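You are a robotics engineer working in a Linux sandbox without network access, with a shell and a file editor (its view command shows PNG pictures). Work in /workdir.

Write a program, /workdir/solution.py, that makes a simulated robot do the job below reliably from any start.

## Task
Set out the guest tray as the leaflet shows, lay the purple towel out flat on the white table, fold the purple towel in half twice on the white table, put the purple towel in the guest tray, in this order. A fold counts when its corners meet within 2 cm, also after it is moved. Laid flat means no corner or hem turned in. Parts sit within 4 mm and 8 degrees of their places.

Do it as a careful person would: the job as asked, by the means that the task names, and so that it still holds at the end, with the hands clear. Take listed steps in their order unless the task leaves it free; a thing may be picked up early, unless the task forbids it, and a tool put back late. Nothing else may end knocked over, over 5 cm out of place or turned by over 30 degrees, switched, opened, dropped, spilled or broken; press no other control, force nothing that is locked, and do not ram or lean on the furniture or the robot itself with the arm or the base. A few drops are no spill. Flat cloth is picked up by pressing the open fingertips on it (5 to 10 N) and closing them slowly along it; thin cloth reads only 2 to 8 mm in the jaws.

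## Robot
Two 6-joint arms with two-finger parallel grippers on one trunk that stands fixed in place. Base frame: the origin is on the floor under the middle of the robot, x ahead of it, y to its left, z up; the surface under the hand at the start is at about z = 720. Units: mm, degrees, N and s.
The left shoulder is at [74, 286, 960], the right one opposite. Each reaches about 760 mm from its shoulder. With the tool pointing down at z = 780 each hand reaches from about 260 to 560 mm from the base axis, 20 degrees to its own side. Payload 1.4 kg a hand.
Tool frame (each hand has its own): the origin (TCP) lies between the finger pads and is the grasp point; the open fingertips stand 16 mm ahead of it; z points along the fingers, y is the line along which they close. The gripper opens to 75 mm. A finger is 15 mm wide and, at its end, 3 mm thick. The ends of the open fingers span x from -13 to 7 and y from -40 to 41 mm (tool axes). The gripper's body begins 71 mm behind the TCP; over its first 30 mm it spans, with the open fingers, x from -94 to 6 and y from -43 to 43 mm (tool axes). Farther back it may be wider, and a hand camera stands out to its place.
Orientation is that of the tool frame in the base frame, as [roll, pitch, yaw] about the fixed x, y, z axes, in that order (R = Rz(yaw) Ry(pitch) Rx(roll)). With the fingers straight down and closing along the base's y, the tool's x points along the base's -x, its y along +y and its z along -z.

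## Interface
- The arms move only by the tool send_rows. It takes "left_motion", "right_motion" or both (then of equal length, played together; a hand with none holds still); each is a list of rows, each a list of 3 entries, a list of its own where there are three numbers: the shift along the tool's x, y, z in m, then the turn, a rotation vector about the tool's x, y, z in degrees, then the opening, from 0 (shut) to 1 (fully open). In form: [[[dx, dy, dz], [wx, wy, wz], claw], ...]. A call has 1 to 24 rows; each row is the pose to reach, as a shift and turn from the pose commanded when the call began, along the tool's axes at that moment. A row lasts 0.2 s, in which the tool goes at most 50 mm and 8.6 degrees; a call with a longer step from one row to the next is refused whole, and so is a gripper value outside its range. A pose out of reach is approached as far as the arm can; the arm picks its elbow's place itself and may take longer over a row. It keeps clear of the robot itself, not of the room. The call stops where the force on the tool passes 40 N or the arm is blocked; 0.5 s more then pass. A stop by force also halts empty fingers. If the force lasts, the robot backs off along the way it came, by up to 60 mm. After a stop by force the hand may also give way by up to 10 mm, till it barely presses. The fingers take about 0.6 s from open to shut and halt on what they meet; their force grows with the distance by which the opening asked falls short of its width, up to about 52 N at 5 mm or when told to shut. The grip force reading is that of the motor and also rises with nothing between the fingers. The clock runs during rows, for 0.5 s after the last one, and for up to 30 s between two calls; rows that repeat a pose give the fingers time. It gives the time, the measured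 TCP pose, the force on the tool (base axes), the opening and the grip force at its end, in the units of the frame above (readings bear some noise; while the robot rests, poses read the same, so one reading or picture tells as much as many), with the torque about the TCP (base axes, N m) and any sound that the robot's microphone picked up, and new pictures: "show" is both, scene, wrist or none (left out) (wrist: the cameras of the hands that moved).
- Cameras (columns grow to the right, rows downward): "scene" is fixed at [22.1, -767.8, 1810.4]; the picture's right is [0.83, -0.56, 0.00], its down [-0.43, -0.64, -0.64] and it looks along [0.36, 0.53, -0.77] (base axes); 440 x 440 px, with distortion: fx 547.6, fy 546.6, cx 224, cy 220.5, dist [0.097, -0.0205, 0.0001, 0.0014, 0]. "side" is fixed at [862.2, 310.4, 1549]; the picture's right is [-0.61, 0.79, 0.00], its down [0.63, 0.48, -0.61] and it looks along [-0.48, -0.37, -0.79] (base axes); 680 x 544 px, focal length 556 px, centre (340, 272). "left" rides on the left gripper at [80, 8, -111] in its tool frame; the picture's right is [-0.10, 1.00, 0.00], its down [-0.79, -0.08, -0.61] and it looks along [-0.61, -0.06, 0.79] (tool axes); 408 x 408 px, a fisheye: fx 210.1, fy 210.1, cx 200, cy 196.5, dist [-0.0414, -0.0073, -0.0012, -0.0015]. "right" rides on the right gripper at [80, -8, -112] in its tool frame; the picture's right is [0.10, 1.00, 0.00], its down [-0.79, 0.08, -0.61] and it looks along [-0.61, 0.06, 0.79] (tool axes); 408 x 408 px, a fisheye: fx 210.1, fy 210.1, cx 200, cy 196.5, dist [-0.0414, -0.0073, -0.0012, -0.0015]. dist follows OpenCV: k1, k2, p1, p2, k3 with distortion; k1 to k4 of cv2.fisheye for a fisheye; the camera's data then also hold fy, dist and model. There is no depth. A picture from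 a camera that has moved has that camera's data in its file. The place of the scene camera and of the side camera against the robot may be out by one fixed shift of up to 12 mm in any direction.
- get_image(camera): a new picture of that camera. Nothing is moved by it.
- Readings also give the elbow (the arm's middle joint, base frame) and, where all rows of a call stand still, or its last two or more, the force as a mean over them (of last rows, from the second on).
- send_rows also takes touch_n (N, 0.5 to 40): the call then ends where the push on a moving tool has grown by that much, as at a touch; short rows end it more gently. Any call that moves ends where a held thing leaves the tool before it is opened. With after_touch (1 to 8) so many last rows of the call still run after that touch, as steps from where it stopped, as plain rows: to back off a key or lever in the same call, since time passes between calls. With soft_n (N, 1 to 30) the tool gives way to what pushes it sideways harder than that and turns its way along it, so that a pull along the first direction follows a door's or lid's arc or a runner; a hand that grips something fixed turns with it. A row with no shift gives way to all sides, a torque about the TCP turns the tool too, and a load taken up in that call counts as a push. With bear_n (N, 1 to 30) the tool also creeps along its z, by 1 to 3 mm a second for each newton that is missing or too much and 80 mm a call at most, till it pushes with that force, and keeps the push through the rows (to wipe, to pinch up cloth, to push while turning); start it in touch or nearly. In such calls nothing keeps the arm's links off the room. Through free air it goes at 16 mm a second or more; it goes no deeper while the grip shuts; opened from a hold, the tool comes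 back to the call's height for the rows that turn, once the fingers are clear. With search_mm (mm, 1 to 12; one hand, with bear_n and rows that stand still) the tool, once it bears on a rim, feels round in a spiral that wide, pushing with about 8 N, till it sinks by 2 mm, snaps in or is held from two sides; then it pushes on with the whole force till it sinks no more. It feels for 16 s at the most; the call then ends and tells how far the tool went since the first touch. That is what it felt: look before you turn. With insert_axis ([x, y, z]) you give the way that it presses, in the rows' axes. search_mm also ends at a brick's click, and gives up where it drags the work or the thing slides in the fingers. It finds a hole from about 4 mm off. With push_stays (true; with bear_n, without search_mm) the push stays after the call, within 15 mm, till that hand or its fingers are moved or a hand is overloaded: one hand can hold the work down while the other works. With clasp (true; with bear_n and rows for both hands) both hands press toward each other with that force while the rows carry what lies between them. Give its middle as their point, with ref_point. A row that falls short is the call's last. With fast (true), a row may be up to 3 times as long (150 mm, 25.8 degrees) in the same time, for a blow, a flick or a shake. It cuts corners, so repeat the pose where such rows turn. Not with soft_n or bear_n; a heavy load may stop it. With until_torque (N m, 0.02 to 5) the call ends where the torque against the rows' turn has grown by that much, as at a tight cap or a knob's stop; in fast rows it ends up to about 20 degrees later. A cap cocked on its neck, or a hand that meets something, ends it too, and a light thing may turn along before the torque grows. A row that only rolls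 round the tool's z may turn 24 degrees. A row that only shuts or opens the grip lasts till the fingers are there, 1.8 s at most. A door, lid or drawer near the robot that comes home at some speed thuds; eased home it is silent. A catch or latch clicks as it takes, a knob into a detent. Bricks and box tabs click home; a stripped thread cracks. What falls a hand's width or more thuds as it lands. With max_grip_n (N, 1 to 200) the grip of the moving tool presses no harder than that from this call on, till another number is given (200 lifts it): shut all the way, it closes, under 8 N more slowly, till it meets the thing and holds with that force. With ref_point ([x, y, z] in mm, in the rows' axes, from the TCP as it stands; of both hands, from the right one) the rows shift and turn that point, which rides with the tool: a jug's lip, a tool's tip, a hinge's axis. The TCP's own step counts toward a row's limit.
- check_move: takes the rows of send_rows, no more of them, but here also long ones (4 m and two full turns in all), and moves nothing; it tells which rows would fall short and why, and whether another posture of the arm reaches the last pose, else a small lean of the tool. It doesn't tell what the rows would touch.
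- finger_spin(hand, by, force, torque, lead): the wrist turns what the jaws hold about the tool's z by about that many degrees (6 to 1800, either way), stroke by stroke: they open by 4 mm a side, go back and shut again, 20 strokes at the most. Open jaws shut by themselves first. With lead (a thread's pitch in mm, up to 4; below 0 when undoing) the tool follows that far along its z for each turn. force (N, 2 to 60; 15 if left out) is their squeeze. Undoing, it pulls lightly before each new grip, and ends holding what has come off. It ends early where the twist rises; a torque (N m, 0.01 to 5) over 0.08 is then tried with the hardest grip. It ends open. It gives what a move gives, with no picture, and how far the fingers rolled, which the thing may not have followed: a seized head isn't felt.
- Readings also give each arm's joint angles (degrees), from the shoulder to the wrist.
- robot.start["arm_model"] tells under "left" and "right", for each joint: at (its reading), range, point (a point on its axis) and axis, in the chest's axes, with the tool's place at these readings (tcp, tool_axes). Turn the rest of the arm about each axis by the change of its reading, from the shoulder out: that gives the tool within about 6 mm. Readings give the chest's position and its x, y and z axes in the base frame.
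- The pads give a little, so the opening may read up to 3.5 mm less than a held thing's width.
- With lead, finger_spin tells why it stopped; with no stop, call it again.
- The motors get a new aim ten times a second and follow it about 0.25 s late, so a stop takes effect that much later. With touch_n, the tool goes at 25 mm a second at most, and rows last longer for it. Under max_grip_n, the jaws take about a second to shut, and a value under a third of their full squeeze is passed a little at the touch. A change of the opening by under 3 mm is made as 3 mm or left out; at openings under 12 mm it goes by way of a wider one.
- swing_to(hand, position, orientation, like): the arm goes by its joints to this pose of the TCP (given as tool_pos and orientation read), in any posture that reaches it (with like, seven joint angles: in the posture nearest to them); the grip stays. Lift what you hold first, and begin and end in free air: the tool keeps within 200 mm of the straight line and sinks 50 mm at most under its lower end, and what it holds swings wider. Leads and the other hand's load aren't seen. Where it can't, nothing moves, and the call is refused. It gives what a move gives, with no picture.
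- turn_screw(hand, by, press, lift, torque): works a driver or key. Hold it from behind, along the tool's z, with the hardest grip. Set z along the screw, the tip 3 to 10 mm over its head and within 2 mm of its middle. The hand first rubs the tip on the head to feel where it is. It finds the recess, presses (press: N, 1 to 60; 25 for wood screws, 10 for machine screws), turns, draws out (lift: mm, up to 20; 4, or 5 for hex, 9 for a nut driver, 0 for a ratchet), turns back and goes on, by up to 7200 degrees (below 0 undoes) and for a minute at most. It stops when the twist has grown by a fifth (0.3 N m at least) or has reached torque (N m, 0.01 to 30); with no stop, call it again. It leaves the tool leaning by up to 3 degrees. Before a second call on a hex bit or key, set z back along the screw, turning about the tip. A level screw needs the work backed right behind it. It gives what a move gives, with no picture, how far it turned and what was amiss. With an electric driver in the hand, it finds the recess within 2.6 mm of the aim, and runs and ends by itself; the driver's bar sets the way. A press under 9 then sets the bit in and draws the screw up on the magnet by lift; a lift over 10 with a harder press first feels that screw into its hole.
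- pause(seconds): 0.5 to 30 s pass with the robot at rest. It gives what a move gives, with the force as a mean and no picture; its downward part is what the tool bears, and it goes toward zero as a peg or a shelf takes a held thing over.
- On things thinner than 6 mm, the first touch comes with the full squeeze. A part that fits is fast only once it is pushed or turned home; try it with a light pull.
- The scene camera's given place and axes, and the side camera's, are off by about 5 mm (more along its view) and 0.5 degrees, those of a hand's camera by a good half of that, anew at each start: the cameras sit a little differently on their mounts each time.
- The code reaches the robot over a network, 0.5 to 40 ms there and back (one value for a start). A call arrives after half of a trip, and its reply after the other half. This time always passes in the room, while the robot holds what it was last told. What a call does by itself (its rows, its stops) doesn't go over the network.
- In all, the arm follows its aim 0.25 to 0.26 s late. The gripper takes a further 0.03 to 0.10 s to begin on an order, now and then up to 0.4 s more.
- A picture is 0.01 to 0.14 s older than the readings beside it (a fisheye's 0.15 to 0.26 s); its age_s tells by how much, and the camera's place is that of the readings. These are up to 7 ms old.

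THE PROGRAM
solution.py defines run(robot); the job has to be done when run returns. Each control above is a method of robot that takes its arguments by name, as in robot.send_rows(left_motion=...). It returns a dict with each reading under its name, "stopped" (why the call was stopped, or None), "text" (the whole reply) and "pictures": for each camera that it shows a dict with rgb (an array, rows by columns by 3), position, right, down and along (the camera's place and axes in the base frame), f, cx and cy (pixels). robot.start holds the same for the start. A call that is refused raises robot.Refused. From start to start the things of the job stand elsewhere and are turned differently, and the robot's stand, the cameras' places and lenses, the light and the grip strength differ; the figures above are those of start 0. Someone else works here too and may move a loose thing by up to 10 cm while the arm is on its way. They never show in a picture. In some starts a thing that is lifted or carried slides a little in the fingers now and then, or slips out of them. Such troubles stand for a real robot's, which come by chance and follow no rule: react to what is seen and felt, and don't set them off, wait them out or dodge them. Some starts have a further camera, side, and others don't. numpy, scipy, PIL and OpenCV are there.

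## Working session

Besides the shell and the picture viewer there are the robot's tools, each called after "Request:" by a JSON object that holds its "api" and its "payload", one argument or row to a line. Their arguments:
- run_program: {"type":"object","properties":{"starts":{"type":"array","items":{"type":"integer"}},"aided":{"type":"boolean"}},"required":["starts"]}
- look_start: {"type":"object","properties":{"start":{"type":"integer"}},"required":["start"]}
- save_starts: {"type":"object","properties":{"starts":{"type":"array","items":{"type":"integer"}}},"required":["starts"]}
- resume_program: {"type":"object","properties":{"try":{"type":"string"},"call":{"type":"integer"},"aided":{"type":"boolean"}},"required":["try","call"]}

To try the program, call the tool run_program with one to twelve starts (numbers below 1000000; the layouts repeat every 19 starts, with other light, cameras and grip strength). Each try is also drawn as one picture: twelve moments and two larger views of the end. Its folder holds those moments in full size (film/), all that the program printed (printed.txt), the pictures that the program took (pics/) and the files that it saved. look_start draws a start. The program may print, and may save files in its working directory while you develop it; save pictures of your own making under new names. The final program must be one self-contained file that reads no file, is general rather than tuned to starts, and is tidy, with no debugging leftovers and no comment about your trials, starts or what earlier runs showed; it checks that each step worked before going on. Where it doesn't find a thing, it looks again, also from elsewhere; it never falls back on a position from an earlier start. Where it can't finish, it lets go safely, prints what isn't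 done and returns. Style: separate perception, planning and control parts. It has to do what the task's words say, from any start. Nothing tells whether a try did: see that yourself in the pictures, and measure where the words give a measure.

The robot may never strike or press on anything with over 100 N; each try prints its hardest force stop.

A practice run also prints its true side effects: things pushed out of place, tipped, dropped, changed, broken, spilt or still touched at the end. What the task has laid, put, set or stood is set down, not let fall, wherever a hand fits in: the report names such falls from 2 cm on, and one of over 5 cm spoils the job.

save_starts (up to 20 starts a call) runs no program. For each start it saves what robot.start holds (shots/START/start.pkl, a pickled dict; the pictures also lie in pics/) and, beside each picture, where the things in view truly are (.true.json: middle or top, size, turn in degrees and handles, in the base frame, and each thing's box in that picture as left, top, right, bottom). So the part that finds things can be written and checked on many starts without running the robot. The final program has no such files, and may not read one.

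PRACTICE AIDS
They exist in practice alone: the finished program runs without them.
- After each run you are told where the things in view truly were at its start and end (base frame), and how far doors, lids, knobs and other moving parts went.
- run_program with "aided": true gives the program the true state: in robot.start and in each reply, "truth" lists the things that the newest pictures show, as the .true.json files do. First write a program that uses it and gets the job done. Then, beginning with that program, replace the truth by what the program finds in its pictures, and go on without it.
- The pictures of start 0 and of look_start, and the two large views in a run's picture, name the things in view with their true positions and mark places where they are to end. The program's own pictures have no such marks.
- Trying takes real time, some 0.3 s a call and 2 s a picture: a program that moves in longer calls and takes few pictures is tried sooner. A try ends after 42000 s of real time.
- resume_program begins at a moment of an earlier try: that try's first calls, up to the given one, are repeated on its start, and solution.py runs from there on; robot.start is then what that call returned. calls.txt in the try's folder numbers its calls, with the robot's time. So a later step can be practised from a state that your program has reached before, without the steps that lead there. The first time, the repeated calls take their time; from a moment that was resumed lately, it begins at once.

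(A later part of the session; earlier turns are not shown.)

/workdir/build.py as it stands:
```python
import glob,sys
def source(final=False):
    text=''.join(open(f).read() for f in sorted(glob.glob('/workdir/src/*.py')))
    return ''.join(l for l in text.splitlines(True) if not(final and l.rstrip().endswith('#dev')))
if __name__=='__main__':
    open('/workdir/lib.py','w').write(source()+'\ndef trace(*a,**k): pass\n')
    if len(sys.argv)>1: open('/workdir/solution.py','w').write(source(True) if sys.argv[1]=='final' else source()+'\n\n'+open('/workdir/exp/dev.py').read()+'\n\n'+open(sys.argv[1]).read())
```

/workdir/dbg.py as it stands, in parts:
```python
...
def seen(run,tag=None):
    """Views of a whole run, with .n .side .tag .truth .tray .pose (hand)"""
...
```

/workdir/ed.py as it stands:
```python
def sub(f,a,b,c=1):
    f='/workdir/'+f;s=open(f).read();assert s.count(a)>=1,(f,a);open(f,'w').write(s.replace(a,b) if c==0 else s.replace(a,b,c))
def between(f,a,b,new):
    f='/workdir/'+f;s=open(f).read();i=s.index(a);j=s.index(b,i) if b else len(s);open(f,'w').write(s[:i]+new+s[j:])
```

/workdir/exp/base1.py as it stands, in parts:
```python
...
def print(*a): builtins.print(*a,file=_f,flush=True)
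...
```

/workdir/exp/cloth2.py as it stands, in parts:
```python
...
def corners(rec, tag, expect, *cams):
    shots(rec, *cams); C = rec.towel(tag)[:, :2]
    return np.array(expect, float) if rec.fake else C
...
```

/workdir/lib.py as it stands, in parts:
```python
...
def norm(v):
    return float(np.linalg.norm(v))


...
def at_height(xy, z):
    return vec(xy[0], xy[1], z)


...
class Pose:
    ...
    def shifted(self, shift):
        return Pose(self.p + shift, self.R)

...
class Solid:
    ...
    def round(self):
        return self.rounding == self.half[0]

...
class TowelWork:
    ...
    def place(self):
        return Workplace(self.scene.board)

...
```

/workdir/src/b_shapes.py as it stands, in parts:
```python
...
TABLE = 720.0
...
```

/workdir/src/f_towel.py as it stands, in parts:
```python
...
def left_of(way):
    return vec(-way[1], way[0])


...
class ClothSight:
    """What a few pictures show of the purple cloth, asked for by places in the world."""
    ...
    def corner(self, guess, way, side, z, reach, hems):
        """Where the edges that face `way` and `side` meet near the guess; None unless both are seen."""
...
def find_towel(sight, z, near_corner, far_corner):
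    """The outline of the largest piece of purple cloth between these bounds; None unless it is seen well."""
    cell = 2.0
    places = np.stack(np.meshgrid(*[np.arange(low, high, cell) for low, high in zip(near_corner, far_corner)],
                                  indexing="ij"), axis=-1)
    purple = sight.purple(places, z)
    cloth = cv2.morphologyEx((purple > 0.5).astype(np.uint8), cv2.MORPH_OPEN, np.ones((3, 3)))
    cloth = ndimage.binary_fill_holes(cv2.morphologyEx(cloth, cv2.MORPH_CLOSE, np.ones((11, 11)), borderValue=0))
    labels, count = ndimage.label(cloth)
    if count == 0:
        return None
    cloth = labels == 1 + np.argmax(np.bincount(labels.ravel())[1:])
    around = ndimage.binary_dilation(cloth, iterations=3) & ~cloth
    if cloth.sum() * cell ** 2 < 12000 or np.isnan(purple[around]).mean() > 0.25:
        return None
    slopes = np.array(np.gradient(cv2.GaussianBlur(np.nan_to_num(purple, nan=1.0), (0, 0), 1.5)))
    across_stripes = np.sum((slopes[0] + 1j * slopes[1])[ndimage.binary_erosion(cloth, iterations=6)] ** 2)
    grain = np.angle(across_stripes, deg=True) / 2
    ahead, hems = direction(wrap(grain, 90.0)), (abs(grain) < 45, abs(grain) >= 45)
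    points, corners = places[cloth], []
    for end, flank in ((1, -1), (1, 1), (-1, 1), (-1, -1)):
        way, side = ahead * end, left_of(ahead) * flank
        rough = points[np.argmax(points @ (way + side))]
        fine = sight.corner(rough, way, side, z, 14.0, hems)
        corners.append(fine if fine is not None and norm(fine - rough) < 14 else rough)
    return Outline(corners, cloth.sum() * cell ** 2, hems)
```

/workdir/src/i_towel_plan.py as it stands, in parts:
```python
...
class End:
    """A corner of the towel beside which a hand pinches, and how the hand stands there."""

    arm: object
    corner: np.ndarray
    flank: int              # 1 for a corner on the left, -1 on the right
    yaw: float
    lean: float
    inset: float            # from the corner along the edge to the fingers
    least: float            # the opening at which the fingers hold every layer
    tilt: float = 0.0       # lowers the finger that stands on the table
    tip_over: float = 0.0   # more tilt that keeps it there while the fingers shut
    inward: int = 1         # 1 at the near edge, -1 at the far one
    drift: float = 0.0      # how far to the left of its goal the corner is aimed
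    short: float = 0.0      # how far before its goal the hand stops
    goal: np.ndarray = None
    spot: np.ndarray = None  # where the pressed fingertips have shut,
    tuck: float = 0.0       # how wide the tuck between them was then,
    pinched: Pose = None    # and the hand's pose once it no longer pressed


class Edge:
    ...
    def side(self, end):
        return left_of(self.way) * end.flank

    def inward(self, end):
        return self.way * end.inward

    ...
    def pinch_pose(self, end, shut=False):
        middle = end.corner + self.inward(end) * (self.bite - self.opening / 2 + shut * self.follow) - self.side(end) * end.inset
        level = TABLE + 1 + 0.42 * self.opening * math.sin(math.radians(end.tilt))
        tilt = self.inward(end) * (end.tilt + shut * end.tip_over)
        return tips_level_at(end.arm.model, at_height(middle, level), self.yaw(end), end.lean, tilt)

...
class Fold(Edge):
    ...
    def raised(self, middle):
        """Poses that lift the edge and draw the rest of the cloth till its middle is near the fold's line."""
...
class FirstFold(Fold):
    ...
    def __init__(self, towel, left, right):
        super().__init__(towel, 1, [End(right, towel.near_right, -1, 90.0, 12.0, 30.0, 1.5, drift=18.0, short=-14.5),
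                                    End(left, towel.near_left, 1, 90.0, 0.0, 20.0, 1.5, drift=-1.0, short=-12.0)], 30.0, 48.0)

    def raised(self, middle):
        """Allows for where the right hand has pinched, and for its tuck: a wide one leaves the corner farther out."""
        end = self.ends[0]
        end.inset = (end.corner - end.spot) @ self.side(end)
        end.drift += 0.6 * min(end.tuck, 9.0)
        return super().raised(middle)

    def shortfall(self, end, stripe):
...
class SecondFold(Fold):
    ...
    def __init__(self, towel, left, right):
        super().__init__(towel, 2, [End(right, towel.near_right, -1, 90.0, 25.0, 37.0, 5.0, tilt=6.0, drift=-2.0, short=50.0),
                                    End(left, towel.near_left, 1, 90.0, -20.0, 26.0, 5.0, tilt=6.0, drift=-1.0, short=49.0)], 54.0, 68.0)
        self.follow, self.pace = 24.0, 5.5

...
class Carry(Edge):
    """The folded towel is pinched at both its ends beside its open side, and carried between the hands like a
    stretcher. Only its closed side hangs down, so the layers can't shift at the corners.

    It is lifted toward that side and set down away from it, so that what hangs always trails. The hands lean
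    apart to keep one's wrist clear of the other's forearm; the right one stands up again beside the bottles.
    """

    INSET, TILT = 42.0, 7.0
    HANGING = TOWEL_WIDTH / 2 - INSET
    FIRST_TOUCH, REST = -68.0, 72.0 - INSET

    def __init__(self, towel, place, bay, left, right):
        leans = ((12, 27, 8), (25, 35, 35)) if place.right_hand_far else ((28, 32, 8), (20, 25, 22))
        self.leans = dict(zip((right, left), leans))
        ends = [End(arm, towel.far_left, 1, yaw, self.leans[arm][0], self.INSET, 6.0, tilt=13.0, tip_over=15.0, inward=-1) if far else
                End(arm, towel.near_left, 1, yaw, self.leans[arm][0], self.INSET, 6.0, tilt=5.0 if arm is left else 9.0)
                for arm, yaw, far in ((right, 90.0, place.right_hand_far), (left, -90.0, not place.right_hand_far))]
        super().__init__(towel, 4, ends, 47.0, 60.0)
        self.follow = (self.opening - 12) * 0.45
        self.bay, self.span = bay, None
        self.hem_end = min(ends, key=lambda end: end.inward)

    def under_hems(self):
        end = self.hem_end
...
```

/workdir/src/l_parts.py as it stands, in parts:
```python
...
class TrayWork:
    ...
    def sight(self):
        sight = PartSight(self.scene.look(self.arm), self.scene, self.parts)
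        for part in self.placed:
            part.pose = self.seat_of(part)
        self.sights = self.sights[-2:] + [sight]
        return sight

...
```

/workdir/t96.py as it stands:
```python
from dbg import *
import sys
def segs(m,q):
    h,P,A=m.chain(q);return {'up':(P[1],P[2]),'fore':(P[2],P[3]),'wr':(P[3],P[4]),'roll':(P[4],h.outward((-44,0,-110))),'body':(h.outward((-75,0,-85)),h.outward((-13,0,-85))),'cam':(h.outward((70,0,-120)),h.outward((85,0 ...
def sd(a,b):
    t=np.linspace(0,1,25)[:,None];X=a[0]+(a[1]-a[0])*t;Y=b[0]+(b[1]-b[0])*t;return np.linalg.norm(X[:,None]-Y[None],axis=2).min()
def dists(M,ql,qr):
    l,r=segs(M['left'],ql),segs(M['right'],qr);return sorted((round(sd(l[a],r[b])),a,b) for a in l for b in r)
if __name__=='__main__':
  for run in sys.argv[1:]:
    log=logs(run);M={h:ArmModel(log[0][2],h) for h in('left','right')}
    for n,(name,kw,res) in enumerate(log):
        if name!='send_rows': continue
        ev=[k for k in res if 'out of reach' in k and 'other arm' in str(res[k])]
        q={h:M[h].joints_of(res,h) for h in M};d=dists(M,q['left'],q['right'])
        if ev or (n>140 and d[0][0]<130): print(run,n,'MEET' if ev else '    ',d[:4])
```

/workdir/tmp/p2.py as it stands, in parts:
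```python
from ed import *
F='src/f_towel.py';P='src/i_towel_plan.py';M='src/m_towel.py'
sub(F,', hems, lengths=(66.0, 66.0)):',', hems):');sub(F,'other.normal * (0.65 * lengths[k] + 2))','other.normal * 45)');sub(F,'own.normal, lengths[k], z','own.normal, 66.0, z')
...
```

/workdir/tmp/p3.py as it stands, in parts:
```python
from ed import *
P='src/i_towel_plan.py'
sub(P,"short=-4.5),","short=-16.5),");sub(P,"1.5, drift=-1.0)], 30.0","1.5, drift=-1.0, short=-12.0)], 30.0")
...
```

```bash
cd /workdir && python - <<'E'
from ed import *
f='src/i_towel_plan.py'
sub(f,'''    inward: int = 1 ''','''    creep: float = 0.0      # how far the hand is held back from creeping toward the corner meanwhile
    inward: int = 1 ''')
sub(f,'''        middle = end.corner + self.inward(end) * (self.bite - self.opening / 2 + shut * self.follow) - self.side(end) * end.inset
''','''        middle = (end.corner + self.inward(end) * (self.bite - self.opening / 2 + shut * self.follow)
                  - self.side(end) * (end.inset + shut * end.creep))
''')
sub(f,'drift=18.0, short=-14.5','drift=16.6, short=-14.5')
sub(f,'''        end.drift += 0.6 * min(end.tuck, 9.0)
        return super().raised(middle)
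''','''        end.drift += 0.3 * min(end.tuck, 9.0)
        return super().raised(middle)

    def pose(self, end, short, height):
        """The tuck sits a little way up the fingers, so it swings aside where the hand has to lean to reach."""
        pose, left = super().pose(end, short, height), at_height(left_of(self.way), 0)
        return pose.shifted(left * 7.3 * ((pose.R[:, 2] - end.pinched.R[:, 2]) @ left))
''')
sub(f,'drift=-2.0, short=50.0','drift=-2.0, short=47.5')
sub(f,'drift=-1.0, short=49.0','drift=-1.0, short=47.0')
sub(f,'INSET, TILT = 42.0, 7.0','INSET, TILT = 44.0, 7.0')
sub(f,'-68.0, 72.0 - INSET','-68.0, 70.0 - INSET')
sub(f,'''        self.hem_end = min(ends, key=lambda end: end.inward)
''','''        self.hem_end = min(ends, key=lambda end: end.inward)
        self.hem_end.creep = 6.5 if place.right_hand_far else 2.0
''')
f='src/f_towel.py'
sub(f,'''    points, corners = places[cloth], []
''','''    points, corners, reach = places[cloth], [], max(14.0, z - TABLE + 6)
''')
sub(f,'''        fine = sight.corner(rough, way, side, z, 14.0, hems)
        corners.append(fine if fine is not None and norm(fine - rough) < 14 else rough)''','''        fine = sight.corner(rough, way, side, z, reach, hems)
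        corners.append(fine if fine is not None and norm(fine - rough) < reach else rough)''')
E
python build.py exp/whole.py; cat > t142.py <<'E'
from dbg import *
import sys,re,glob
for run0 in sys.argv[1:]:
  for d in sorted(glob.glob(f'runs/{run0}_start*')):
    run=d[5:];out=open(f'{d}/out.txt').read()
    a=re.search(r'#(\d+) .*TOWEL STACKED (\[\[.*?\]\])',out);C=np.array(eval(a[2]),float)[[1,2,3,0]]
    sv=[l for l in out[:a.start()].split('\n') if ' survey ' in l][-1];Q0=np.array(eval(sv.split('survey ')[1].split()[0]),float)
    v=[v for v in seen(run) if v.n<=int(a[1]) and v.side=='left'][-1];m=Q0.mean(0)
    t=find_towel(ClothSight(v),738,m-220,m+220)
    print(run[-3:],'true-est v',((C[:,:2]-t.far_left)@t.left).round(),'u',((C[:,:2]-t.far_left)@t.ahead).round(),'moved',np.linalg.norm(t.corners-Q0-.5,axis=1).round(),t.widths.round(),t.lengths.round())
E
python t142.py 051 052
```

```text
190 true-est v [ -7.  -8.  -1. -13.] u [-1.  1. -2. -7.] moved [ 1. 15.  0.  0.] [128. 138.] [198. 211.]
191 true-est v [ 0. -3.  1.  2.] u [-1.  3.  0. -1.] moved [0. 0. 1. 0.] [128. 125.] [205. 206.]
192 true-est v [ -1.  -1.   2. -17.] u [18. 17. 16. 19.] moved [1. 1. 0. 0.] [131. 138.] [199. 189.]
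193 true-est v [ 2. -1.  1.  0.] u [-1.  2. -0.  2.] moved [1. 0. 0. 1.] [129. 123.] [204. 205.]
194 true-est v [  1.   4.   1. -11.] u [-7. -6. -7. -7.] moved [ 1. 14.  1.  0.] [131. 132.] [202. 213.]
195 true-est v [-8. -9. -3.  1.] u [-3. -0.  0. -6.] moved [0. 1. 1. 0.] [132. 131.] [206. 210.]
197 true-est v [ 2.  5.  4. -3.] u [-4. -9. -7. -5.] moved [1. 1. 0. 0.] [130. 130.] [203. 215.]
199 true-est v [ -4.  -2.   0. -14.] u [ -9.  -9. -12. -10.] moved [ 0. 23.  0.  0.] [132. 136.] [198. 220.]
200 true-est v [-3. -1. -0.  1.] u [-1. -3. -2. -4.] moved [0. 1. 1. 0.] [129. 127.] [210. 207.]
205 true-est v [ -1.   3.  -8. -16.] u [-10. -13. -11.  -7.] moved [ 2. 18.  1.  0.] [130. 136.] [208. 218.]
206 true-est v [ -5.  -2.   2. -14.] u [-11. -10. -11.  -8.] moved [ 1. 24.  1.  0.] [130. 137.] [200. 218.]
208 true-est v [ -8.  -3.   2. -17.] u [20. 14. 13. 15.] moved [1. 2. 1. 0.] [126. 141.] [199. 187.]
210 true-est v [ -6.  -3.   2. -14.] u [ -6. -10.  -9.  -7.] moved [ 0. 18.  0.  0.] [128. 140.] [201. 211.]
211 true-est v [3. 3. 3. 3.] u [ 1. -0. -2.  1.] moved [0. 0. 1. 0.] [128. 123.] [207. 204.]
212 true-est v [ -3.  -0.   0. -18.] u [ -9. -12. -14.  -6.] moved [ 2. 21.  0.  0.] [129. 136.] [204. 216.]
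214 true-est v [-3. -7. -1. -0.] u [1. 4. 1. 1.] moved [1. 1. 1. 0.] [130. 127.] [208. 206.]
215 true-est v [-6. -3.  3. -8.] u [-4. -7. -9. -7.] moved [0. 0. 1. 1.] [129. 138.] [202. 213.]
217 true-est v [-2. -1.  2.  1.] u [-5. -3. -3. -1.] moved [0. 0. 0. 0.] [132. 128.] [211. 209.]
218 true-est v [ -1.   4.  -8. -15.] u [-15. -16. -11.  -9.] moved [ 0. 16.  0.  0.] [133. 134.] [199. 221.]
220 true-est v [ 5.  5. -2. -4.] u [-9. -9. -6. -5.] moved [1. 0. 1. 1.] [132. 127.] [210. 210.]
221 true-est v [ -3.   3.   1. -11.] u [-7. -7. -8. -7.] moved [ 0. 15.  0.  0.] [130. 137.] [202. 215.]
222 true-est v [ 2. -7.  0.  1.] u [2. 6. 4. 1.] moved [1. 0. 0. 0.] [130. 122.] [208. 202.]
223 true-est v [ 0.  2. -0. -0.] u [ 6.  7. 10. -1.] moved [0. 0. 1. 1.] [130. 128.] [203. 204.]
226 true-est v [  2.  -7. -10. -11.] u [ -9.  -5. -10.  -5.] moved [ 0. 14.  1.  1.] [130. 130.] [208. 211.]
```

```bash
cd /workdir && timeout 550 python dry.py 0 3 5 8 | grep -E "=====|CRASH|TROUBLE|STOPPED|DONE"
```

```text
===== 0
#379 t=474 w=100 DONE
===== 3
#375 t=474 w=94 DONE
===== 5
#392 t=497 w=98 DONE
===== 8
#386 t=483 w=88 DONE
```

Request:
{"api": "run_program", "payload": {
  "starts": [228,230,231,232,233,234,236,237,238,239,243,245],
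  "aided": true
}}

```text
start 228: the program ran to its end; ended at 613 s after 374 calls; force stops 0; side effects: none; picture: runs/053_start228/film.png
truly, at the start (base frame, mm): small shampoo bottle middle [465.0, -385.0, 770.0], turned -83.0 degrees; small conditioner bottle middle [530.0, -315.0, 770.0], turned -84.0 degrees; small body wash bottle middle [530.0, -385.0, 770.0], turned -97.0 degrees; small lotion bottle middle [465.0, -315.0, 770.0], turned -97.0 degrees; china soap dish middle [375.0, -323.0, 736.0], turned -88.0 degrees; guest soap middle [290.0, -395.0, 739.0], turned -92.0 degrees; cotton pad jar middle [387.0, -403.0, 756.0], turned -90.0 degrees; wooden jar lid middle [278.0, -320.0, 737.0], turned -88.0 degrees; purple towel middle [584.0, 277.0, 733.0], its own corners [[713.0, 147.0, 727.0], [669.0, 414.0, 723.0], [427.0, 391.0, 725.0], [495.0, 143.0, 723.0]], 53% lying open; white table top [615.0, -260.0, 720.0], turned -90.0 degrees; guest tray top [405.0, -55.0, 734.0], turned -90.0 degrees; bamboo guest tray middle [405.0, -112.0, 741.0], turned -90.0 degrees; green work board middle [395.0, -190.0, 724.0], turned -90.0 degrees
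truly, at the end (base frame, mm): small shampoo bottle middle [500.0, -173.0, 776.0], turned -55.0 degrees; small conditioner bottle middle [437.0, -174.0, 776.0], turned -46.0 degrees; small body wash bottle middle [373.0, -173.0, 776.0], turned -20.0 degrees; small lotion bottle middle [308.0, -173.0, 776.0], turned -88.0 degrees; china soap dish middle [341.0, -226.0, 742.0], turned -90.0 degrees; guest soap middle [341.0, -225.0, 750.0], turned -90.0 degrees; cotton pad jar middle [468.0, -226.0, 762.0], turned -158.0 degrees; wooden jar lid middle [467.0, -225.0, 792.0], turned -163.0 degrees; purple towel middle [411.0, -54.0, 748.0], its own corners [[492.0, 24.0, 761.0], [494.0, 24.0, 737.0], [487.0, 23.0, 743.0], [497.0, 21.0, 746.0]], 25% lying open; white table top [615.0, -260.0, 720.0], turned -90.0 degrees; guest tray top [405.0, -55.0, 734.0], turned -90.0 degrees; green work board middle [395.0, -190.0, 724.0], turned -90.0 degrees; bamboo guest tray middle [405.0, -112.0, 741.0], turned -90.0 degrees; guest tray leaflet middle [755.0, -262.0, 853.0], turned -97.0 degrees
The tray is set out, and the towel lies folded in it.

start 230: the program ran to its end; ended at 643 s after 396 calls; force stops 0; side effects: none; picture: runs/053_start230/film.png
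truly, at the start (base frame, mm): small shampoo bottle middle [415.0, -435.0, 770.0], turned -83.0 degrees; small conditioner bottle middle [488.0, -356.0, 770.0], turned -94.0 degrees; small body wash bottle middle [480.0, -435.0, 770.0], turned -97.0 degrees; small lotion bottle middle [415.0, -365.0, 770.0], turned -97.0 degrees; china soap dish middle [325.0, -373.0, 736.0], turned -88.0 degrees; guest soap middle [240.0, -445.0, 739.0], turned -92.0 degrees; cotton pad jar middle [354.0, -460.0, 756.0], turned -68.0 degrees; wooden jar lid middle [228.0, -370.0, 737.0], turned -88.0 degrees; purple towel middle [569.0, 234.0, 733.0], its own corners [[618.0, 57.0, 727.0], [711.0, 312.0, 723.0], [489.0, 411.0, 725.0], [426.0, 160.0, 723.0]], 54% lying open; white table top [565.0, -310.0, 720.0], turned -90.0 degrees; guest tray top [355.0, -105.0, 734.0], turned -90.0 degrees; bamboo guest tray middle [355.0, -162.0, 741.0], turned -90.0 degrees; green work board middle [345.0, -240.0, 724.0], turned -90.0 degrees; guest tray leaflet middle [666.0, -341.0, 853.0], turned -91.0 degrees
truly, at the end (base frame, mm): small shampoo bottle middle [451.0, -223.0, 776.0], turned 10.0 degrees; small conditioner bottle middle [387.0, -223.0, 776.0], turned -168.0 degrees; small body wash bottle middle [322.0, -223.0, 776.0], turned 54.0 degrees; small lotion bottle middle [259.0, -224.0, 776.0], turned 1.0 degrees; china soap dish middle [291.0, -276.0, 742.0], turned -90.0 degrees; guest soap middle [293.0, -276.0, 750.0], turned -91.0 degrees; cotton pad jar middle [418.0, -276.0, 762.0], turned -115.0 degrees; wooden jar lid middle [418.0, -276.0, 792.0], turned 139.0 degrees; purple towel middle [362.0, -99.0, 748.0], its own corners [[452.0, -30.0, 751.0], [455.0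, -42.0, 737.0], [449.0, -34.0, 742.0], [455.0, -36.0, 747.0]], 25% lying open; white table top [565.0, -310.0, 720.0], turned -90.0 degrees; guest tray top [355.0, -105.0, 734.0], turned -90.0 degrees; green work board middle [345.0, -240.0, 724.0], turned -90.0 degrees; bamboo guest tray middle [355.0, -162.0, 741.0], turned -90.0 degrees; guest tray leaflet middle [666.0, -341.0, 853.0], turned -91.0 degrees
The tray is set out, and the towel lies folded in it.

start 231: the program ran to its end; ended at 606 s after 378 calls; force stops 0; side effects: none; picture: runs/053_start231/film.png
truly, at the start (base frame, mm): small shampoo bottle middle [415.0, -535.0, 770.0], turned -83.0 degrees; small conditioner bottle middle [472.0, -473.0, 770.0], turned -117.0 degrees; small body wash bottle middle [494.0, -548.0, 770.0], turned 58.0 degrees; small lotion bottle middle [415.0, -465.0, 770.0], turned -97.0 degrees; china soap dish middle [325.0, -473.0, 736.0], turned -88.0 degrees; guest soap middle [240.0, -545.0, 739.0], turned -92.0 degrees; cotton pad jar middle [308.0, -548.0, 756.0], turned 90.0 degrees; wooden jar lid middle [228.0, -470.0, 737.0], turned -88.0 degrees; purple towel middle [564.0, 101.0, 733.0], its own corners [[630.0, -70.0, 727.0], [698.0, 193.0, 723.0], [467.0, 269.0, 725.0], [429.0, 14.0, 723.0]], 54% lying open; white table top [565.0, -410.0, 720.0], turned -90.0 degrees; guest tray top [355.0, -205.0, 734.0], turned -90.0 degrees; bamboo guest tray middle [355.0, -262.0, 741.0], turned -90.0 degrees; green work board middle [345.0, -340.0, 724.0], turned -90.0 degrees
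truly, at the end (base frame, mm): small shampoo bottle middle [451.0, -323.0, 776.0], turned -86.0 degrees; small conditioner bottle middle [387.0, -323.0, 776.0], turned -161.0 degrees; small body wash bottle middle [322.0, -323.0, 776.0], turned -123.0 degrees; small lotion bottle middle [258.0, -322.0, 776.0], turned -163.0 degrees; china soap dish middle [291.0, -375.0, 742.0], turned -90.0 degrees; guest soap middle [290.0, -373.0, 750.0], turned -94.0 degrees; cotton pad jar middle [418.0, -375.0, 762.0], turned 55.0 degrees; wooden jar lid middle [418.0, -375.0, 792.0], turned -108.0 degrees; purple towel middle [363.0, -200.0, 747.0], its own corners [[456.0, -140.0, 768.0], [461.0, -138.0, 737.0], [454.0, -130.0, 741.0], [453.0, -132.0, 756.0]], 25% lying open; white table top [565.0, -410.0, 720.0], turned -90.0 degrees; guest tray top [355.0, -205.0, 734.0], turned -90.0 degrees; green work board middle [345.0, -340.0, 724.0], turned -90.0 degrees; bamboo guest tray middle [355.0, -262.0, 741.0], turned -90.0 degrees; guest tray leaflet middle [680.0, -424.0, 853.0], turned -94.0 degrees
The tray is set out, and the towel lies folded in it.

start 232: the program ran to its end; ended at 720 s after 448 calls; force stops 0; side effects: none; picture: runs/053_start232/film.png
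truly, at the start (base frame, mm): small shampoo bottle middle [416.0, -413.0, 770.0], turned -79.0 degrees; small conditioner bottle middle [493.0, -369.0, 770.0], turned -118.0 degrees; small body wash bottle middle [480.0, -435.0, 770.0], turned -97.0 degrees; small lotion bottle middle [415.0, -365.0, 770.0], turned -97.0 degrees; china soap dish middle [325.0, -373.0, 736.0], turned -88.0 degrees; guest soap middle [240.0, -445.0, 739.0], turned -92.0 degrees; cotton pad jar middle [337.0, -453.0, 756.0], turned -90.0 degrees; wooden jar lid middle [228.0, -370.0, 737.0], turned -88.0 degrees; purple towel middle [539.0, 226.0, 733.0], its own corners [[567.0, 45.0, 727.0], [689.0, 288.0, 723.0], [479.0, 411.0, 725.0], [389.0, 170.0, 723.0]], 54% lying open; white table top [565.0, -310.0, 720.0], turned -90.0 degrees; guest tray top [355.0, -105.0, 734.0], turned -90.0 degrees; bamboo guest tray middle [355.0, -162.0, 741.0], turned -90.0 degrees; green work board middle [345.0, -240.0, 724.0], turned -90.0 degrees
truly, at the end (base frame, mm): small shampoo bottle middle [450.0, -223.0, 776.0], turned 97.0 degrees; small conditioner bottle middle [387.0, -224.0, 776.0], turned -102.0 degrees; small body wash bottle middle [322.0, -223.0, 776.0], turned 58.0 degrees; small lotion bottle middle [258.0, -223.0, 776.0], turned 12.0 degrees; china soap dish middle [291.0, -277.0, 742.0], turned -90.0 degrees; guest soap middle [289.0, -277.0, 750.0], turned 90.0 degrees; cotton pad jar middle [419.0, -276.0, 762.0], turned -128.0 degrees; wooden jar lid middle [419.0, -276.0, 792.0], turned 142.0 degrees; purple towel middle [362.0, -101.0, 747.0], its own corners [[450.0, -39.0, 752.0], [449.0, -33.0, 737.0], [447.0, -30.0, 742.0], [439.0, -28.0, 749.0]], 25%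 lying open; white table top [565.0, -310.0, 720.0], turned -90.0 degrees; guest tray top [355.0, -105.0, 734.0], turned -90.0 degrees; green work board middle [345.0, -240.0, 724.0], turned -90.0 degrees; bamboo guest tray middle [355.0, -162.0, 741.0], turned -90.0 degrees; guest tray leaflet middle [692.0, -210.0, 853.0], turned -85.0 degrees
The tray is set out, and the towel lies folded in it.

start 233: the program ran to its end; ended at 646 s after 403 calls; force stops 0; side effects: none; picture: runs/053_start233/film.png
truly, at the start (base frame, mm): small shampoo bottle middle [412.0, -472.0, 770.0], turned -106.0 degrees; small conditioner bottle middle [480.0, -415.0, 770.0], turned -84.0 degrees; small body wash bottle middle [480.0, -485.0, 770.0], turned -97.0 degrees; small lotion bottle middle [415.0, -415.0, 770.0], turned -97.0 degrees; china soap dish middle [325.0, -423.0, 736.0], turned -88.0 degrees; guest soap middle [240.0, -495.0, 739.0], turned -92.0 degrees; cotton pad jar middle [337.0, -503.0, 756.0], turned -90.0 degrees; wooden jar lid middle [228.0, -420.0, 737.0], turned -88.0 degrees; purple towel middle [529.0, 171.0, 733.0], its own corners [[549.0, -11.0, 727.0], [681.0, 226.0, 723.0], [477.0, 359.0, 725.0], [376.0, 121.0, 723.0]], 54% lying open; white table top [565.0, -360.0, 720.0], turned -90.0 degrees; guest tray top [355.0, -155.0, 734.0], turned -90.0 degrees; bamboo guest tray middle [355.0, -212.0, 741.0], turned -90.0 degrees; green work board middle [345.0, -290.0, 724.0], turned -90.0 degrees
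truly, at the end (base frame, mm): small shampoo bottle middle [452.0, -272.0, 776.0], turned 25.0 degrees; small conditioner bottle middle [387.0, -273.0, 776.0], turned -140.0 degrees; small body wash bottle middle [322.0, -273.0, 776.0], turned 27.0 degrees; small lotion bottle middle [258.0, -273.0, 776.0], turned -79.0 degrees; china soap dish middle [292.0, -325.0, 742.0], turned -90.0 degrees; guest soap middle [291.0, -322.0, 750.0], turned -90.0 degrees; cotton pad jar middle [418.0, -325.0, 762.0], turned -124.0 degrees; wooden jar lid middle [418.0, -325.0, 792.0], turned 155.0 degrees; purple towel middle [361.0, -146.0, 749.0], its own corners [[450.0, -80.0, 758.0], [445.0, -78.0, 737.0], [444.0, -81.0, 743.0], [451.0, -81.0, 748.0]], 24% lying open; white table top [565.0, -360.0, 720.0], turned -90.0 degrees; guest tray top [355.0, -155.0, 734.0], turned -90.0 degrees; green work board middle [345.0, -290.0, 724.0], turned -90.0 degrees; bamboo guest tray middle [355.0, -212.0, 741.0], turned -90.0 degrees; guest tray leaflet middle [673.0, -268.0, 853.0], turned -99.0 degrees
The tray is set out, and the towel lies folded in it.

start 234: the program ran to its end; ended at 652 s after 407 calls; force stops 0; side effects: none; picture: runs/053_start234/film.png
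truly, at the start (base frame, mm): small shampoo bottle middle [419.0, -410.0, 770.0], turned 89.0 degrees; small conditioner bottle middle [480.0, -365.0, 770.0], turned -84.0 degrees; small body wash bottle middle [480.0, -435.0, 770.0], turned -97.0 degrees; small lotion bottle middle [415.0, -365.0, 770.0], turned -97.0 degrees; china soap dish middle [325.0, -373.0, 736.0], turned -88.0 degrees; guest soap middle [240.0, -445.0, 739.0], turned -92.0 degrees; cotton pad jar middle [352.0, -469.0, 756.0], turned -22.0 degrees; wooden jar lid middle [228.0, -370.0, 737.0], turned -88.0 degrees; purple towel middle [524.0, 222.0, 733.0], its own corners [[579.0, 47.0, 727.0], [663.0, 305.0, 723.0], [438.0, 396.0, 725.0], [384.0, 144.0, 723.0]], 54% lying open; white table top [565.0, -310.0, 720.0], turned -90.0 degrees; guest tray top [355.0, -105.0, 734.0], turned -90.0 degrees; bamboo guest tray middle [355.0, -162.0, 741.0], turned -90.0 degrees; green work board middle [345.0, -240.0, 724.0], turned -90.0 degrees
truly, at the end (base frame, mm): small shampoo bottle middle [451.0, -223.0, 776.0], turned -101.0 degrees; small conditioner bottle middle [386.0, -223.0, 776.0], turned -51.0 degrees; small body wash bottle middle [322.0, -223.0, 776.0], turned -34.0 degrees; small lotion bottle middle [258.0, -223.0, 776.0], turned -77.0 degrees; china soap dish middle [291.0, -275.0, 742.0], turned -90.0 degrees; guest soap middle [291.0, -276.0, 750.0], turned -90.0 degrees; cotton pad jar middle [419.0, -276.0, 762.0], turned -64.0 degrees; wooden jar lid middle [418.0, -277.0, 792.0], turned 139.0 degrees; purple towel middle [361.0, -98.0, 749.0], its own corners [[446.0, -26.0, 772.0], [440.0, -42.0, 737.0], [449.0, -48.0, 748.0], [450.0, -35.0, 759.0]], 24%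 lying open; white table top [565.0, -310.0, 720.0], turned -90.0 degrees; guest tray top [355.0, -105.0, 734.0], turned -90.0 degrees; green work board middle [345.0, -240.0, 724.0], turned -90.0 degrees; bamboo guest tray middle [355.0, -162.0, 741.0], turned -90.0 degrees; guest tray leaflet middle [678.0, -303.0, 853.0], turned -97.0 degrees
The tray is set out, and the towel lies folded in it.

start 236: the program ran to its end; ended at 635 s after 401 calls; force stops 0; side effects: none; picture: runs/053_start236/film.png
truly, at the start (base frame, mm): small shampoo bottle middle [415.0, -435.0, 770.0], turned -83.0 degrees; small conditioner bottle middle [480.0, -365.0, 770.0], turned -84.0 degrees; small body wash bottle middle [480.0, -435.0, 770.0], turned -97.0 degrees; small lotion bottle middle [415.0, -365.0, 770.0], turned -97.0 degrees; china soap dish middle [325.0, -373.0, 736.0], turned -88.0 degrees; guest soap middle [266.0, -464.0, 739.0], turned 86.0 degrees; cotton pad jar middle [337.0, -453.0, 756.0], turned -90.0 degrees; wooden jar lid middle [228.0, -370.0, 737.0], turned -88.0 degrees; purple towel middle [510.0, 218.0, 733.0], its own corners [[566.0, 43.0, 727.0], [649.0, 301.0, 723.0], [423.0, 392.0, 725.0], [370.0, 139.0, 723.0]], 54% lying open; white table top [565.0, -310.0, 720.0], turned -90.0 degrees; guest tray top [355.0, -105.0, 734.0], turned -90.0 degrees; bamboo guest tray middle [355.0, -162.0, 741.0], turned -90.0 degrees; green work board middle [345.0, -240.0, 724.0], turned -90.0 degrees
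truly, at the end (base frame, mm): small shampoo bottle middle [450.0, -223.0, 776.0], turned 51.0 degrees; small conditioner bottle middle [386.0, -223.0, 776.0], turned -141.0 degrees; small body wash bottle middle [322.0, -222.0, 776.0], turned -30.0 degrees; small lotion bottle middle [259.0, -224.0, 776.0], turned -89.0 degrees; china soap dish middle [291.0, -277.0, 742.0], turned -90.0 degrees; guest soap middle [289.0, -275.0, 750.0], turned 88.0 degrees; cotton pad jar middle [418.0, -276.0, 762.0], turned -133.0 degrees; wooden jar lid middle [417.0, -276.0, 792.0], turned 163.0 degrees; purple towel middle [359.0, -99.0, 747.0], its own corners [[454.0, -29.0, 757.0], [453.0, -36.0, 737.0], [450.0, -35.0, 742.0], [456.0, -34.0, 748.0]], 25% lying open; white table top [565.0, -310.0, 720.0], turned -90.0 degrees; guest tray top [355.0, -105.0, 734.0], turned -90.0 degrees; green work board middle [345.0, -240.0, 724.0], turned -90.0 degrees; bamboo guest tray middle [355.0, -162.0, 741.0], turned -90.0 degrees; guest tray leaflet middle [675.0, -307.0, 853.0], turned -103.0 degrees
The tray is set out, and the towel lies folded in it.

start 237: the program ran to its end; ended at 673 s after 408 calls; force stops 0; side effects: none; picture: runs/053_start237/film.png
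truly, at the start (base frame, mm): small shampoo bottle middle [515.0, -335.0, 770.0], turned -83.0 degrees; small conditioner bottle middle [580.0, -265.0, 770.0], turned -84.0 degrees; small body wash bottle middle [580.0, -335.0, 770.0], turned -97.0 degrees; small lotion bottle middle [515.0, -265.0, 770.0], turned -97.0 degrees; china soap dish middle [425.0, -273.0, 736.0], turned -88.0 degrees; guest soap middle [367.0, -366.0, 739.0], turned 102.0 degrees; cotton pad jar middle [437.0, -353.0, 756.0], turned -90.0 degrees; wooden jar lid middle [328.0, -270.0, 737.0], turned -88.0 degrees; purple towel middle [586.0, 359.0, 733.0], its own corners [[662.0, 192.0, 727.0], [714.0, 458.0, 723.0], [479.0, 522.0, 725.0], [456.0, 265.0, 723.0]], 54% lying open; white table top [665.0, -210.0, 720.0], turned -90.0 degrees; guest tray top [455.0, -5.0, 734.0], turned -90.0 degrees; bamboo guest tray middle [455.0, -62.0, 741.0], turned -90.0 degrees; green work board middle [445.0, -140.0, 724.0], turned -90.0 degrees
truly, at the end (base frame, mm): small shampoo bottle middle [550.0, -123.0, 776.0], turned -41.0 degrees; small conditioner bottle middle [488.0, -123.0, 776.0], turned 8.0 degrees; small body wash bottle middle [422.0, -123.0, 776.0], turned -17.0 degrees; small lotion bottle middle [359.0, -123.0, 776.0], turned -79.0 degrees; china soap dish middle [390.0, -175.0, 742.0], turned 90.0 degrees; guest soap middle [392.0, -175.0, 750.0], turned 88.0 degrees; cotton pad jar middle [518.0, -175.0, 762.0], turned -173.0 degrees; wooden jar lid middle [517.0, -175.0, 792.0], turned 169.0 degrees; purple towel middle [464.0, -5.0, 748.0], its own corners [[541.0, 76.0, 759.0], [548.0, 74.0, 737.0], [544.0, 67.0, 743.0], [543.0, 74.0, 752.0]], 24% lying open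; white table top [665.0, -210.0, 720.0], turned -90.0 degrees; guest tray top [455.0, -5.0, 734.0], turned -90.0 degrees; green work board middle [445.0, -140.0, 724.0], turned -90.0 degrees; bamboo guest tray middle [455.0, -62.0, 741.0], turned -90.0 degrees; guest tray leaflet middle [742.0, -105.0, 853.0], turned -89.0 degrees
Trying again: the fingers met something at the soap.
The tray is set out, and the towel lies folded in it.

start 238: the program ran to its end; ended at 641 s after 396 calls; force stops 0; side effects: none; picture: runs/053_start238/film.png
truly, at the start (base frame, mm): small shampoo bottle middle [421.0, -505.0, 770.0], turned -33.0 degrees; small conditioner bottle middle [480.0, -415.0, 770.0], turned -84.0 degrees; small body wash bottle middle [480.0, -485.0, 770.0], turned -97.0 degrees; small lotion bottle middle [415.0, -415.0, 770.0], turned -97.0 degrees; china soap dish middle [325.0, -423.0, 736.0], turned -88.0 degrees; guest soap middle [240.0, -495.0, 739.0], turned -92.0 degrees; cotton pad jar middle [337.0, -503.0, 756.0], turned -90.0 degrees; wooden jar lid middle [228.0, -420.0, 737.0], turned -88.0 degrees; purple towel middle [490.0, 188.0, 733.0], its own corners [[517.0, 7.0, 727.0], [640.0, 249.0, 723.0], [431.0, 374.0, 725.0], [340.0, 132.0, 723.0]], 54% lying open; white table top [565.0, -360.0, 720.0], turned -90.0 degrees; guest tray top [355.0, -155.0, 734.0], turned -90.0 degrees; bamboo guest tray middle [355.0, -212.0, 741.0], turned -90.0 degrees; green work board middle [345.0, -290.0, 724.0], turned -90.0 degrees; guest tray leaflet middle [639.0, -300.0, 853.0], turned -88.0 degrees
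truly, at the end (base frame, mm): small shampoo bottle middle [451.0, -272.0, 776.0], turned -3.0 degrees; small conditioner bottle middle [386.0, -273.0, 776.0], turned -147.0 degrees; small body wash bottle middle [323.0, -274.0, 776.0], turned -72.0 degrees; small lotion bottle middle [258.0, -273.0, 776.0], turned 4.0 degrees; china soap dish middle [291.0, -326.0, 742.0], turned -90.0 degrees; guest soap middle [292.0, -326.0, 750.0], turned -90.0 degrees; cotton pad jar middle [420.0, -326.0, 762.0], turned -128.0 degrees; wooden jar lid middle [419.0, -326.0, 792.0], turned 150.0 degrees; purple towel middle [361.0, -146.0, 748.0], its own corners [[453.0, -76.0, 752.0], [449.0, -79.0, 737.0], [445.0, -75.0, 741.0], [450.0, -77.0, 747.0]], 24% lying open; white table top [565.0, -360.0, 720.0], turned -90.0 degrees; guest tray top [355.0, -155.0, 734.0], turned -90.0 degrees; green work board middle [345.0, -290.0, 724.0], turned -90.0 degrees; bamboo guest tray middle [355.0, -212.0, 741.0], turned -90.0 degrees; guest tray leaflet middle [639.0, -300.0, 853.0], turned -88.0 degrees
The tray is set out, and the towel lies folded in it.

start 239: the program ran to its end; ended at 1788 s after 1088 calls; force stops 4, the hardest at 46 N; side effects: none; picture: runs/053_start239/film.png
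truly, at the start (base frame, mm): small shampoo bottle middle [427.0, -461.0, 770.0], turned 150.0 degrees; small conditioner bottle middle [480.0, -365.0, 770.0], turned -84.0 degrees; small body wash bottle middle [403.0, -410.0, 770.0], turned -3.0 degrees; small lotion bottle middle [415.0, -365.0, 770.0], turned -97.0 degrees; china soap dish middle [325.0, -373.0, 736.0], turned -88.0 degrees; guest soap middle [240.0, -445.0, 739.0], turned -92.0 degrees; cotton pad jar middle [337.0, -453.0, 756.0], turned -90.0 degrees; wooden jar lid middle [228.0, -370.0, 737.0], turned -88.0 degrees; purple towel middle [565.0, 237.0, 733.0], its own corners [[585.0, 55.0, 727.0], [717.0, 292.0, 723.0], [513.0, 424.0, 725.0], [412.0, 187.0, 723.0]], 54% lying open; white table top [565.0, -310.0, 720.0], turned -90.0 degrees; guest tray top [355.0, -105.0, 734.0], turned -90.0 degrees; green work board middle [345.0, -240.0, 724.0], turned -90.0 degrees; bamboo guest tray middle [355.0, -162.0, 741.0], turned -90.0 degrees; guest tray leaflet middle [652.0, -405.0, 853.0], turned -95.0 degrees
truly, at the end (base frame, mm): small shampoo bottle middle [441.0, -226.0, 776.0], turned 41.0 degrees; small conditioner bottle middle [376.0, -236.0, 776.0], turned -75.0 degrees; small body wash bottle middle [313.0, -244.0, 776.0], turned 65.0 degrees; small lotion bottle middle [251.0, -254.0, 776.0], turned 18.0 degrees; china soap dish middle [290.0, -301.0, 742.0], turned -82.0 degrees; guest soap middle [289.0, -303.0, 750.0], turned -80.0 degrees; cotton pad jar middle [417.0, -282.0, 762.0], turned -133.0 degrees; wooden jar lid middle [230.0, -378.0, 737.0], turned -87.0 degrees; purple towel middle [565.0, 237.0, 733.0], its own corners [[585.0, 55.0, 727.0], [717.0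, 292.0, 723.0], [513.0, 424.0, 725.0], [412.0, 187.0, 723.0]], 54% lying open; white table top [565.0, -310.0, 720.0], turned -90.0 degrees; guest tray top [328.0, -123.0, 734.0], turned -82.0 degrees; green work board middle [345.0, -239.0, 724.0], turned -90.0 degrees; bamboo guest tray middle [336.0, -180.0, 741.0], turned -82.0 degrees; guest tray leaflet middle [652.0, -405.0, 853.0], turned -95.0 degrees
Trying again: the soap doesn't sit in its place.
Trying again: a move of the right hand ended early (stopped in row 6 (right hand): the force on the tool passed its limit at 43 N (the readings are from after the stop); the commanded pose is now the measured one).
Trying again: a move of the right hand ended early (stopped in row 4 (right hand): the force on the tool passed its limit at 45 N (the readings are from after the stop); the commanded pose is now the measured one).
Trying again: the fingers met something at the soap dish.
Trying again: a move of the right hand ended early (stopped in row 6 (right hand): the force on the tool passed its limit at 41 N (the readings are from after the stop); the commanded pose is now the measured one).
Trying again: the soap dish isn't seen in its place.
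Trying again: the shampoo bottle doesn't go into its place.
Trying again: the shampoo bottle doesn't go into its place.
Trying again: the shampoo bottle doesn't go into its place.
Trying again: the shampoo bottle doesn't go into its place.
Trying again: a move of the right hand ended early (something is in its way).
Stopped at setting out the tray: these aren't in their places: lid. Not done: setting out the tray, laying the towel flat, folding the towel twice, putting the towel in the tray, checking the tray.

start 243: the program ran to its end; ended at 617 s after 390 calls; force stops 0; side effects: none; picture: runs/053_start243/film.png
truly, at the start (base frame, mm): small shampoo bottle middle [465.0, -485.0, 770.0], turned -83.0 degrees; small conditioner bottle middle [536.0, -403.0, 770.0], turned 105.0 degrees; small body wash bottle middle [531.0, -505.0, 770.0], turned 138.0 degrees; small lotion bottle middle [448.0, -434.0, 770.0], turned -6.0 degrees; china soap dish middle [375.0, -423.0, 736.0], turned -88.0 degrees; guest soap middle [290.0, -495.0, 739.0], turned -92.0 degrees; cotton pad jar middle [387.0, -503.0, 756.0], turned -90.0 degrees; wooden jar lid middle [278.0, -420.0, 737.0], turned -88.0 degrees; purple towel middle [588.0, 177.0, 733.0], its own corners [[658.0, 8.0, 727.0], [719.0, 272.0, 723.0], [486.0, 343.0, 725.0], [455.0, 87.0, 723.0]], 54% lying open; white table top [615.0, -360.0, 720.0], turned -90.0 degrees; guest tray top [405.0, -155.0, 734.0], turned -90.0 degrees; green work board middle [395.0, -290.0, 724.0], turned -90.0 degrees; bamboo guest tray middle [405.0, -212.0, 741.0], turned -90.0 degrees; guest tray leaflet middle [736.0, -355.0, 853.0], turned -75.0 degrees
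truly, at the end (base frame, mm): small shampoo bottle middle [500.0, -273.0, 776.0], turned 17.0 degrees; small conditioner bottle middle [436.0, -273.0, 776.0], turned 100.0 degrees; small body wash bottle middle [372.0, -273.0, 776.0], turned -148.0 degrees; small lotion bottle middle [309.0, -273.0, 776.0], turned 101.0 degrees; china soap dish middle [341.0, -325.0, 742.0], turned -90.0 degrees; guest soap middle [340.0, -325.0, 750.0], turned -90.0 degrees; cotton pad jar middle [469.0, -326.0, 762.0], turned -135.0 degrees; wooden jar lid middle [469.0, -326.0, 792.0], turned -132.0 degrees; purple towel middle [412.0, -148.0, 748.0], its own corners [[502.0, -87.0, 758.0], [499.0, -80.0, 737.0], [495.0, -77.0, 742.0], [504.0, -82.0, 747.0]], 25% lying open; white table top [615.0, -360.0, 720.0], turned -90.0 degrees; guest tray top [405.0, -155.0, 734.0], turned -90.0 degrees; green work board middle [395.0, -290.0, 724.0], turned -90.0 degrees; bamboo guest tray middle [405.0, -212.0, 741.0], turned -90.0 degrees; guest tray leaflet middle [736.0, -355.0, 853.0], turned -75.0 degrees
The tray is set out, and the towel lies folded in it.

start 245: the program ran to its end; ended at 633 s after 395 calls; force stops 0; side effects: none; picture: runs/053_start245/film.png
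truly, at the start (base frame, mm): small shampoo bottle middle [415.0, -485.0, 770.0], turned -83.0 degrees; small conditioner bottle middle [480.0, -415.0, 770.0], turned -84.0 degrees; small body wash bottle middle [461.0, -468.0, 770.0], turned 93.0 degrees; small lotion bottle middle [415.0, -415.0, 770.0], turned -97.0 degrees; china soap dish middle [325.0, -423.0, 736.0], turned -88.0 degrees; guest soap middle [262.0, -506.0, 739.0], turned 169.0 degrees; cotton pad jar middle [337.0, -503.0, 756.0], turned -90.0 degrees; wooden jar lid middle [228.0, -420.0, 737.0], turned -88.0 degrees; purple towel middle [559.0, 180.0, 733.0], its own corners [[576.0, -3.0, 727.0], [712.0, 232.0, 723.0], [511.0, 368.0, 725.0], [406.0, 132.0, 723.0]], 54% lying open; white table top [565.0, -360.0, 720.0], turned -90.0 degrees; guest tray top [355.0, -155.0, 734.0], turned -90.0 degrees; green work board middle [345.0, -290.0, 724.0], turned -90.0 degrees; bamboo guest tray middle [355.0, -212.0, 741.0], turned -90.0 degrees; guest tray leaflet middle [698.0, -356.0, 853.0], turned -74.0 degrees
truly, at the end (base frame, mm): small shampoo bottle middle [451.0, -274.0, 776.0], turned 34.0 degrees; small conditioner bottle middle [386.0, -273.0, 776.0], turned -55.0 degrees; small body wash bottle middle [322.0, -273.0, 776.0], turned 113.0 degrees; small lotion bottle middle [259.0, -273.0, 776.0], turned -75.0 degrees; china soap dish middle [292.0, -325.0, 742.0], turned -90.0 degrees; guest soap middle [292.0, -326.0, 750.0], turned 91.0 degrees; cotton pad jar middle [419.0, -325.0, 762.0], turned -127.0 degrees; wooden jar lid middle [418.0, -326.0, 792.0], turned 150.0 degrees; purple towel middle [362.0, -149.0, 748.0], its own corners [[442.0, -86.0, 760.0], [455.0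, -92.0, 737.0], [452.0, -82.0, 745.0], [458.0, -89.0, 751.0]], 25% lying open; white table top [565.0, -360.0, 720.0], turned -90.0 degrees; guest tray top [355.0, -155.0, 734.0], turned -90.0 degrees; green work board middle [345.0, -290.0, 724.0], turned -90.0 degrees; bamboo guest tray middle [355.0, -212.0, 741.0], turned -90.0 degrees; guest tray leaflet middle [698.0, -356.0, 853.0], turned -74.0 degrees
The tray is set out, and the towel lies folded in it.
```

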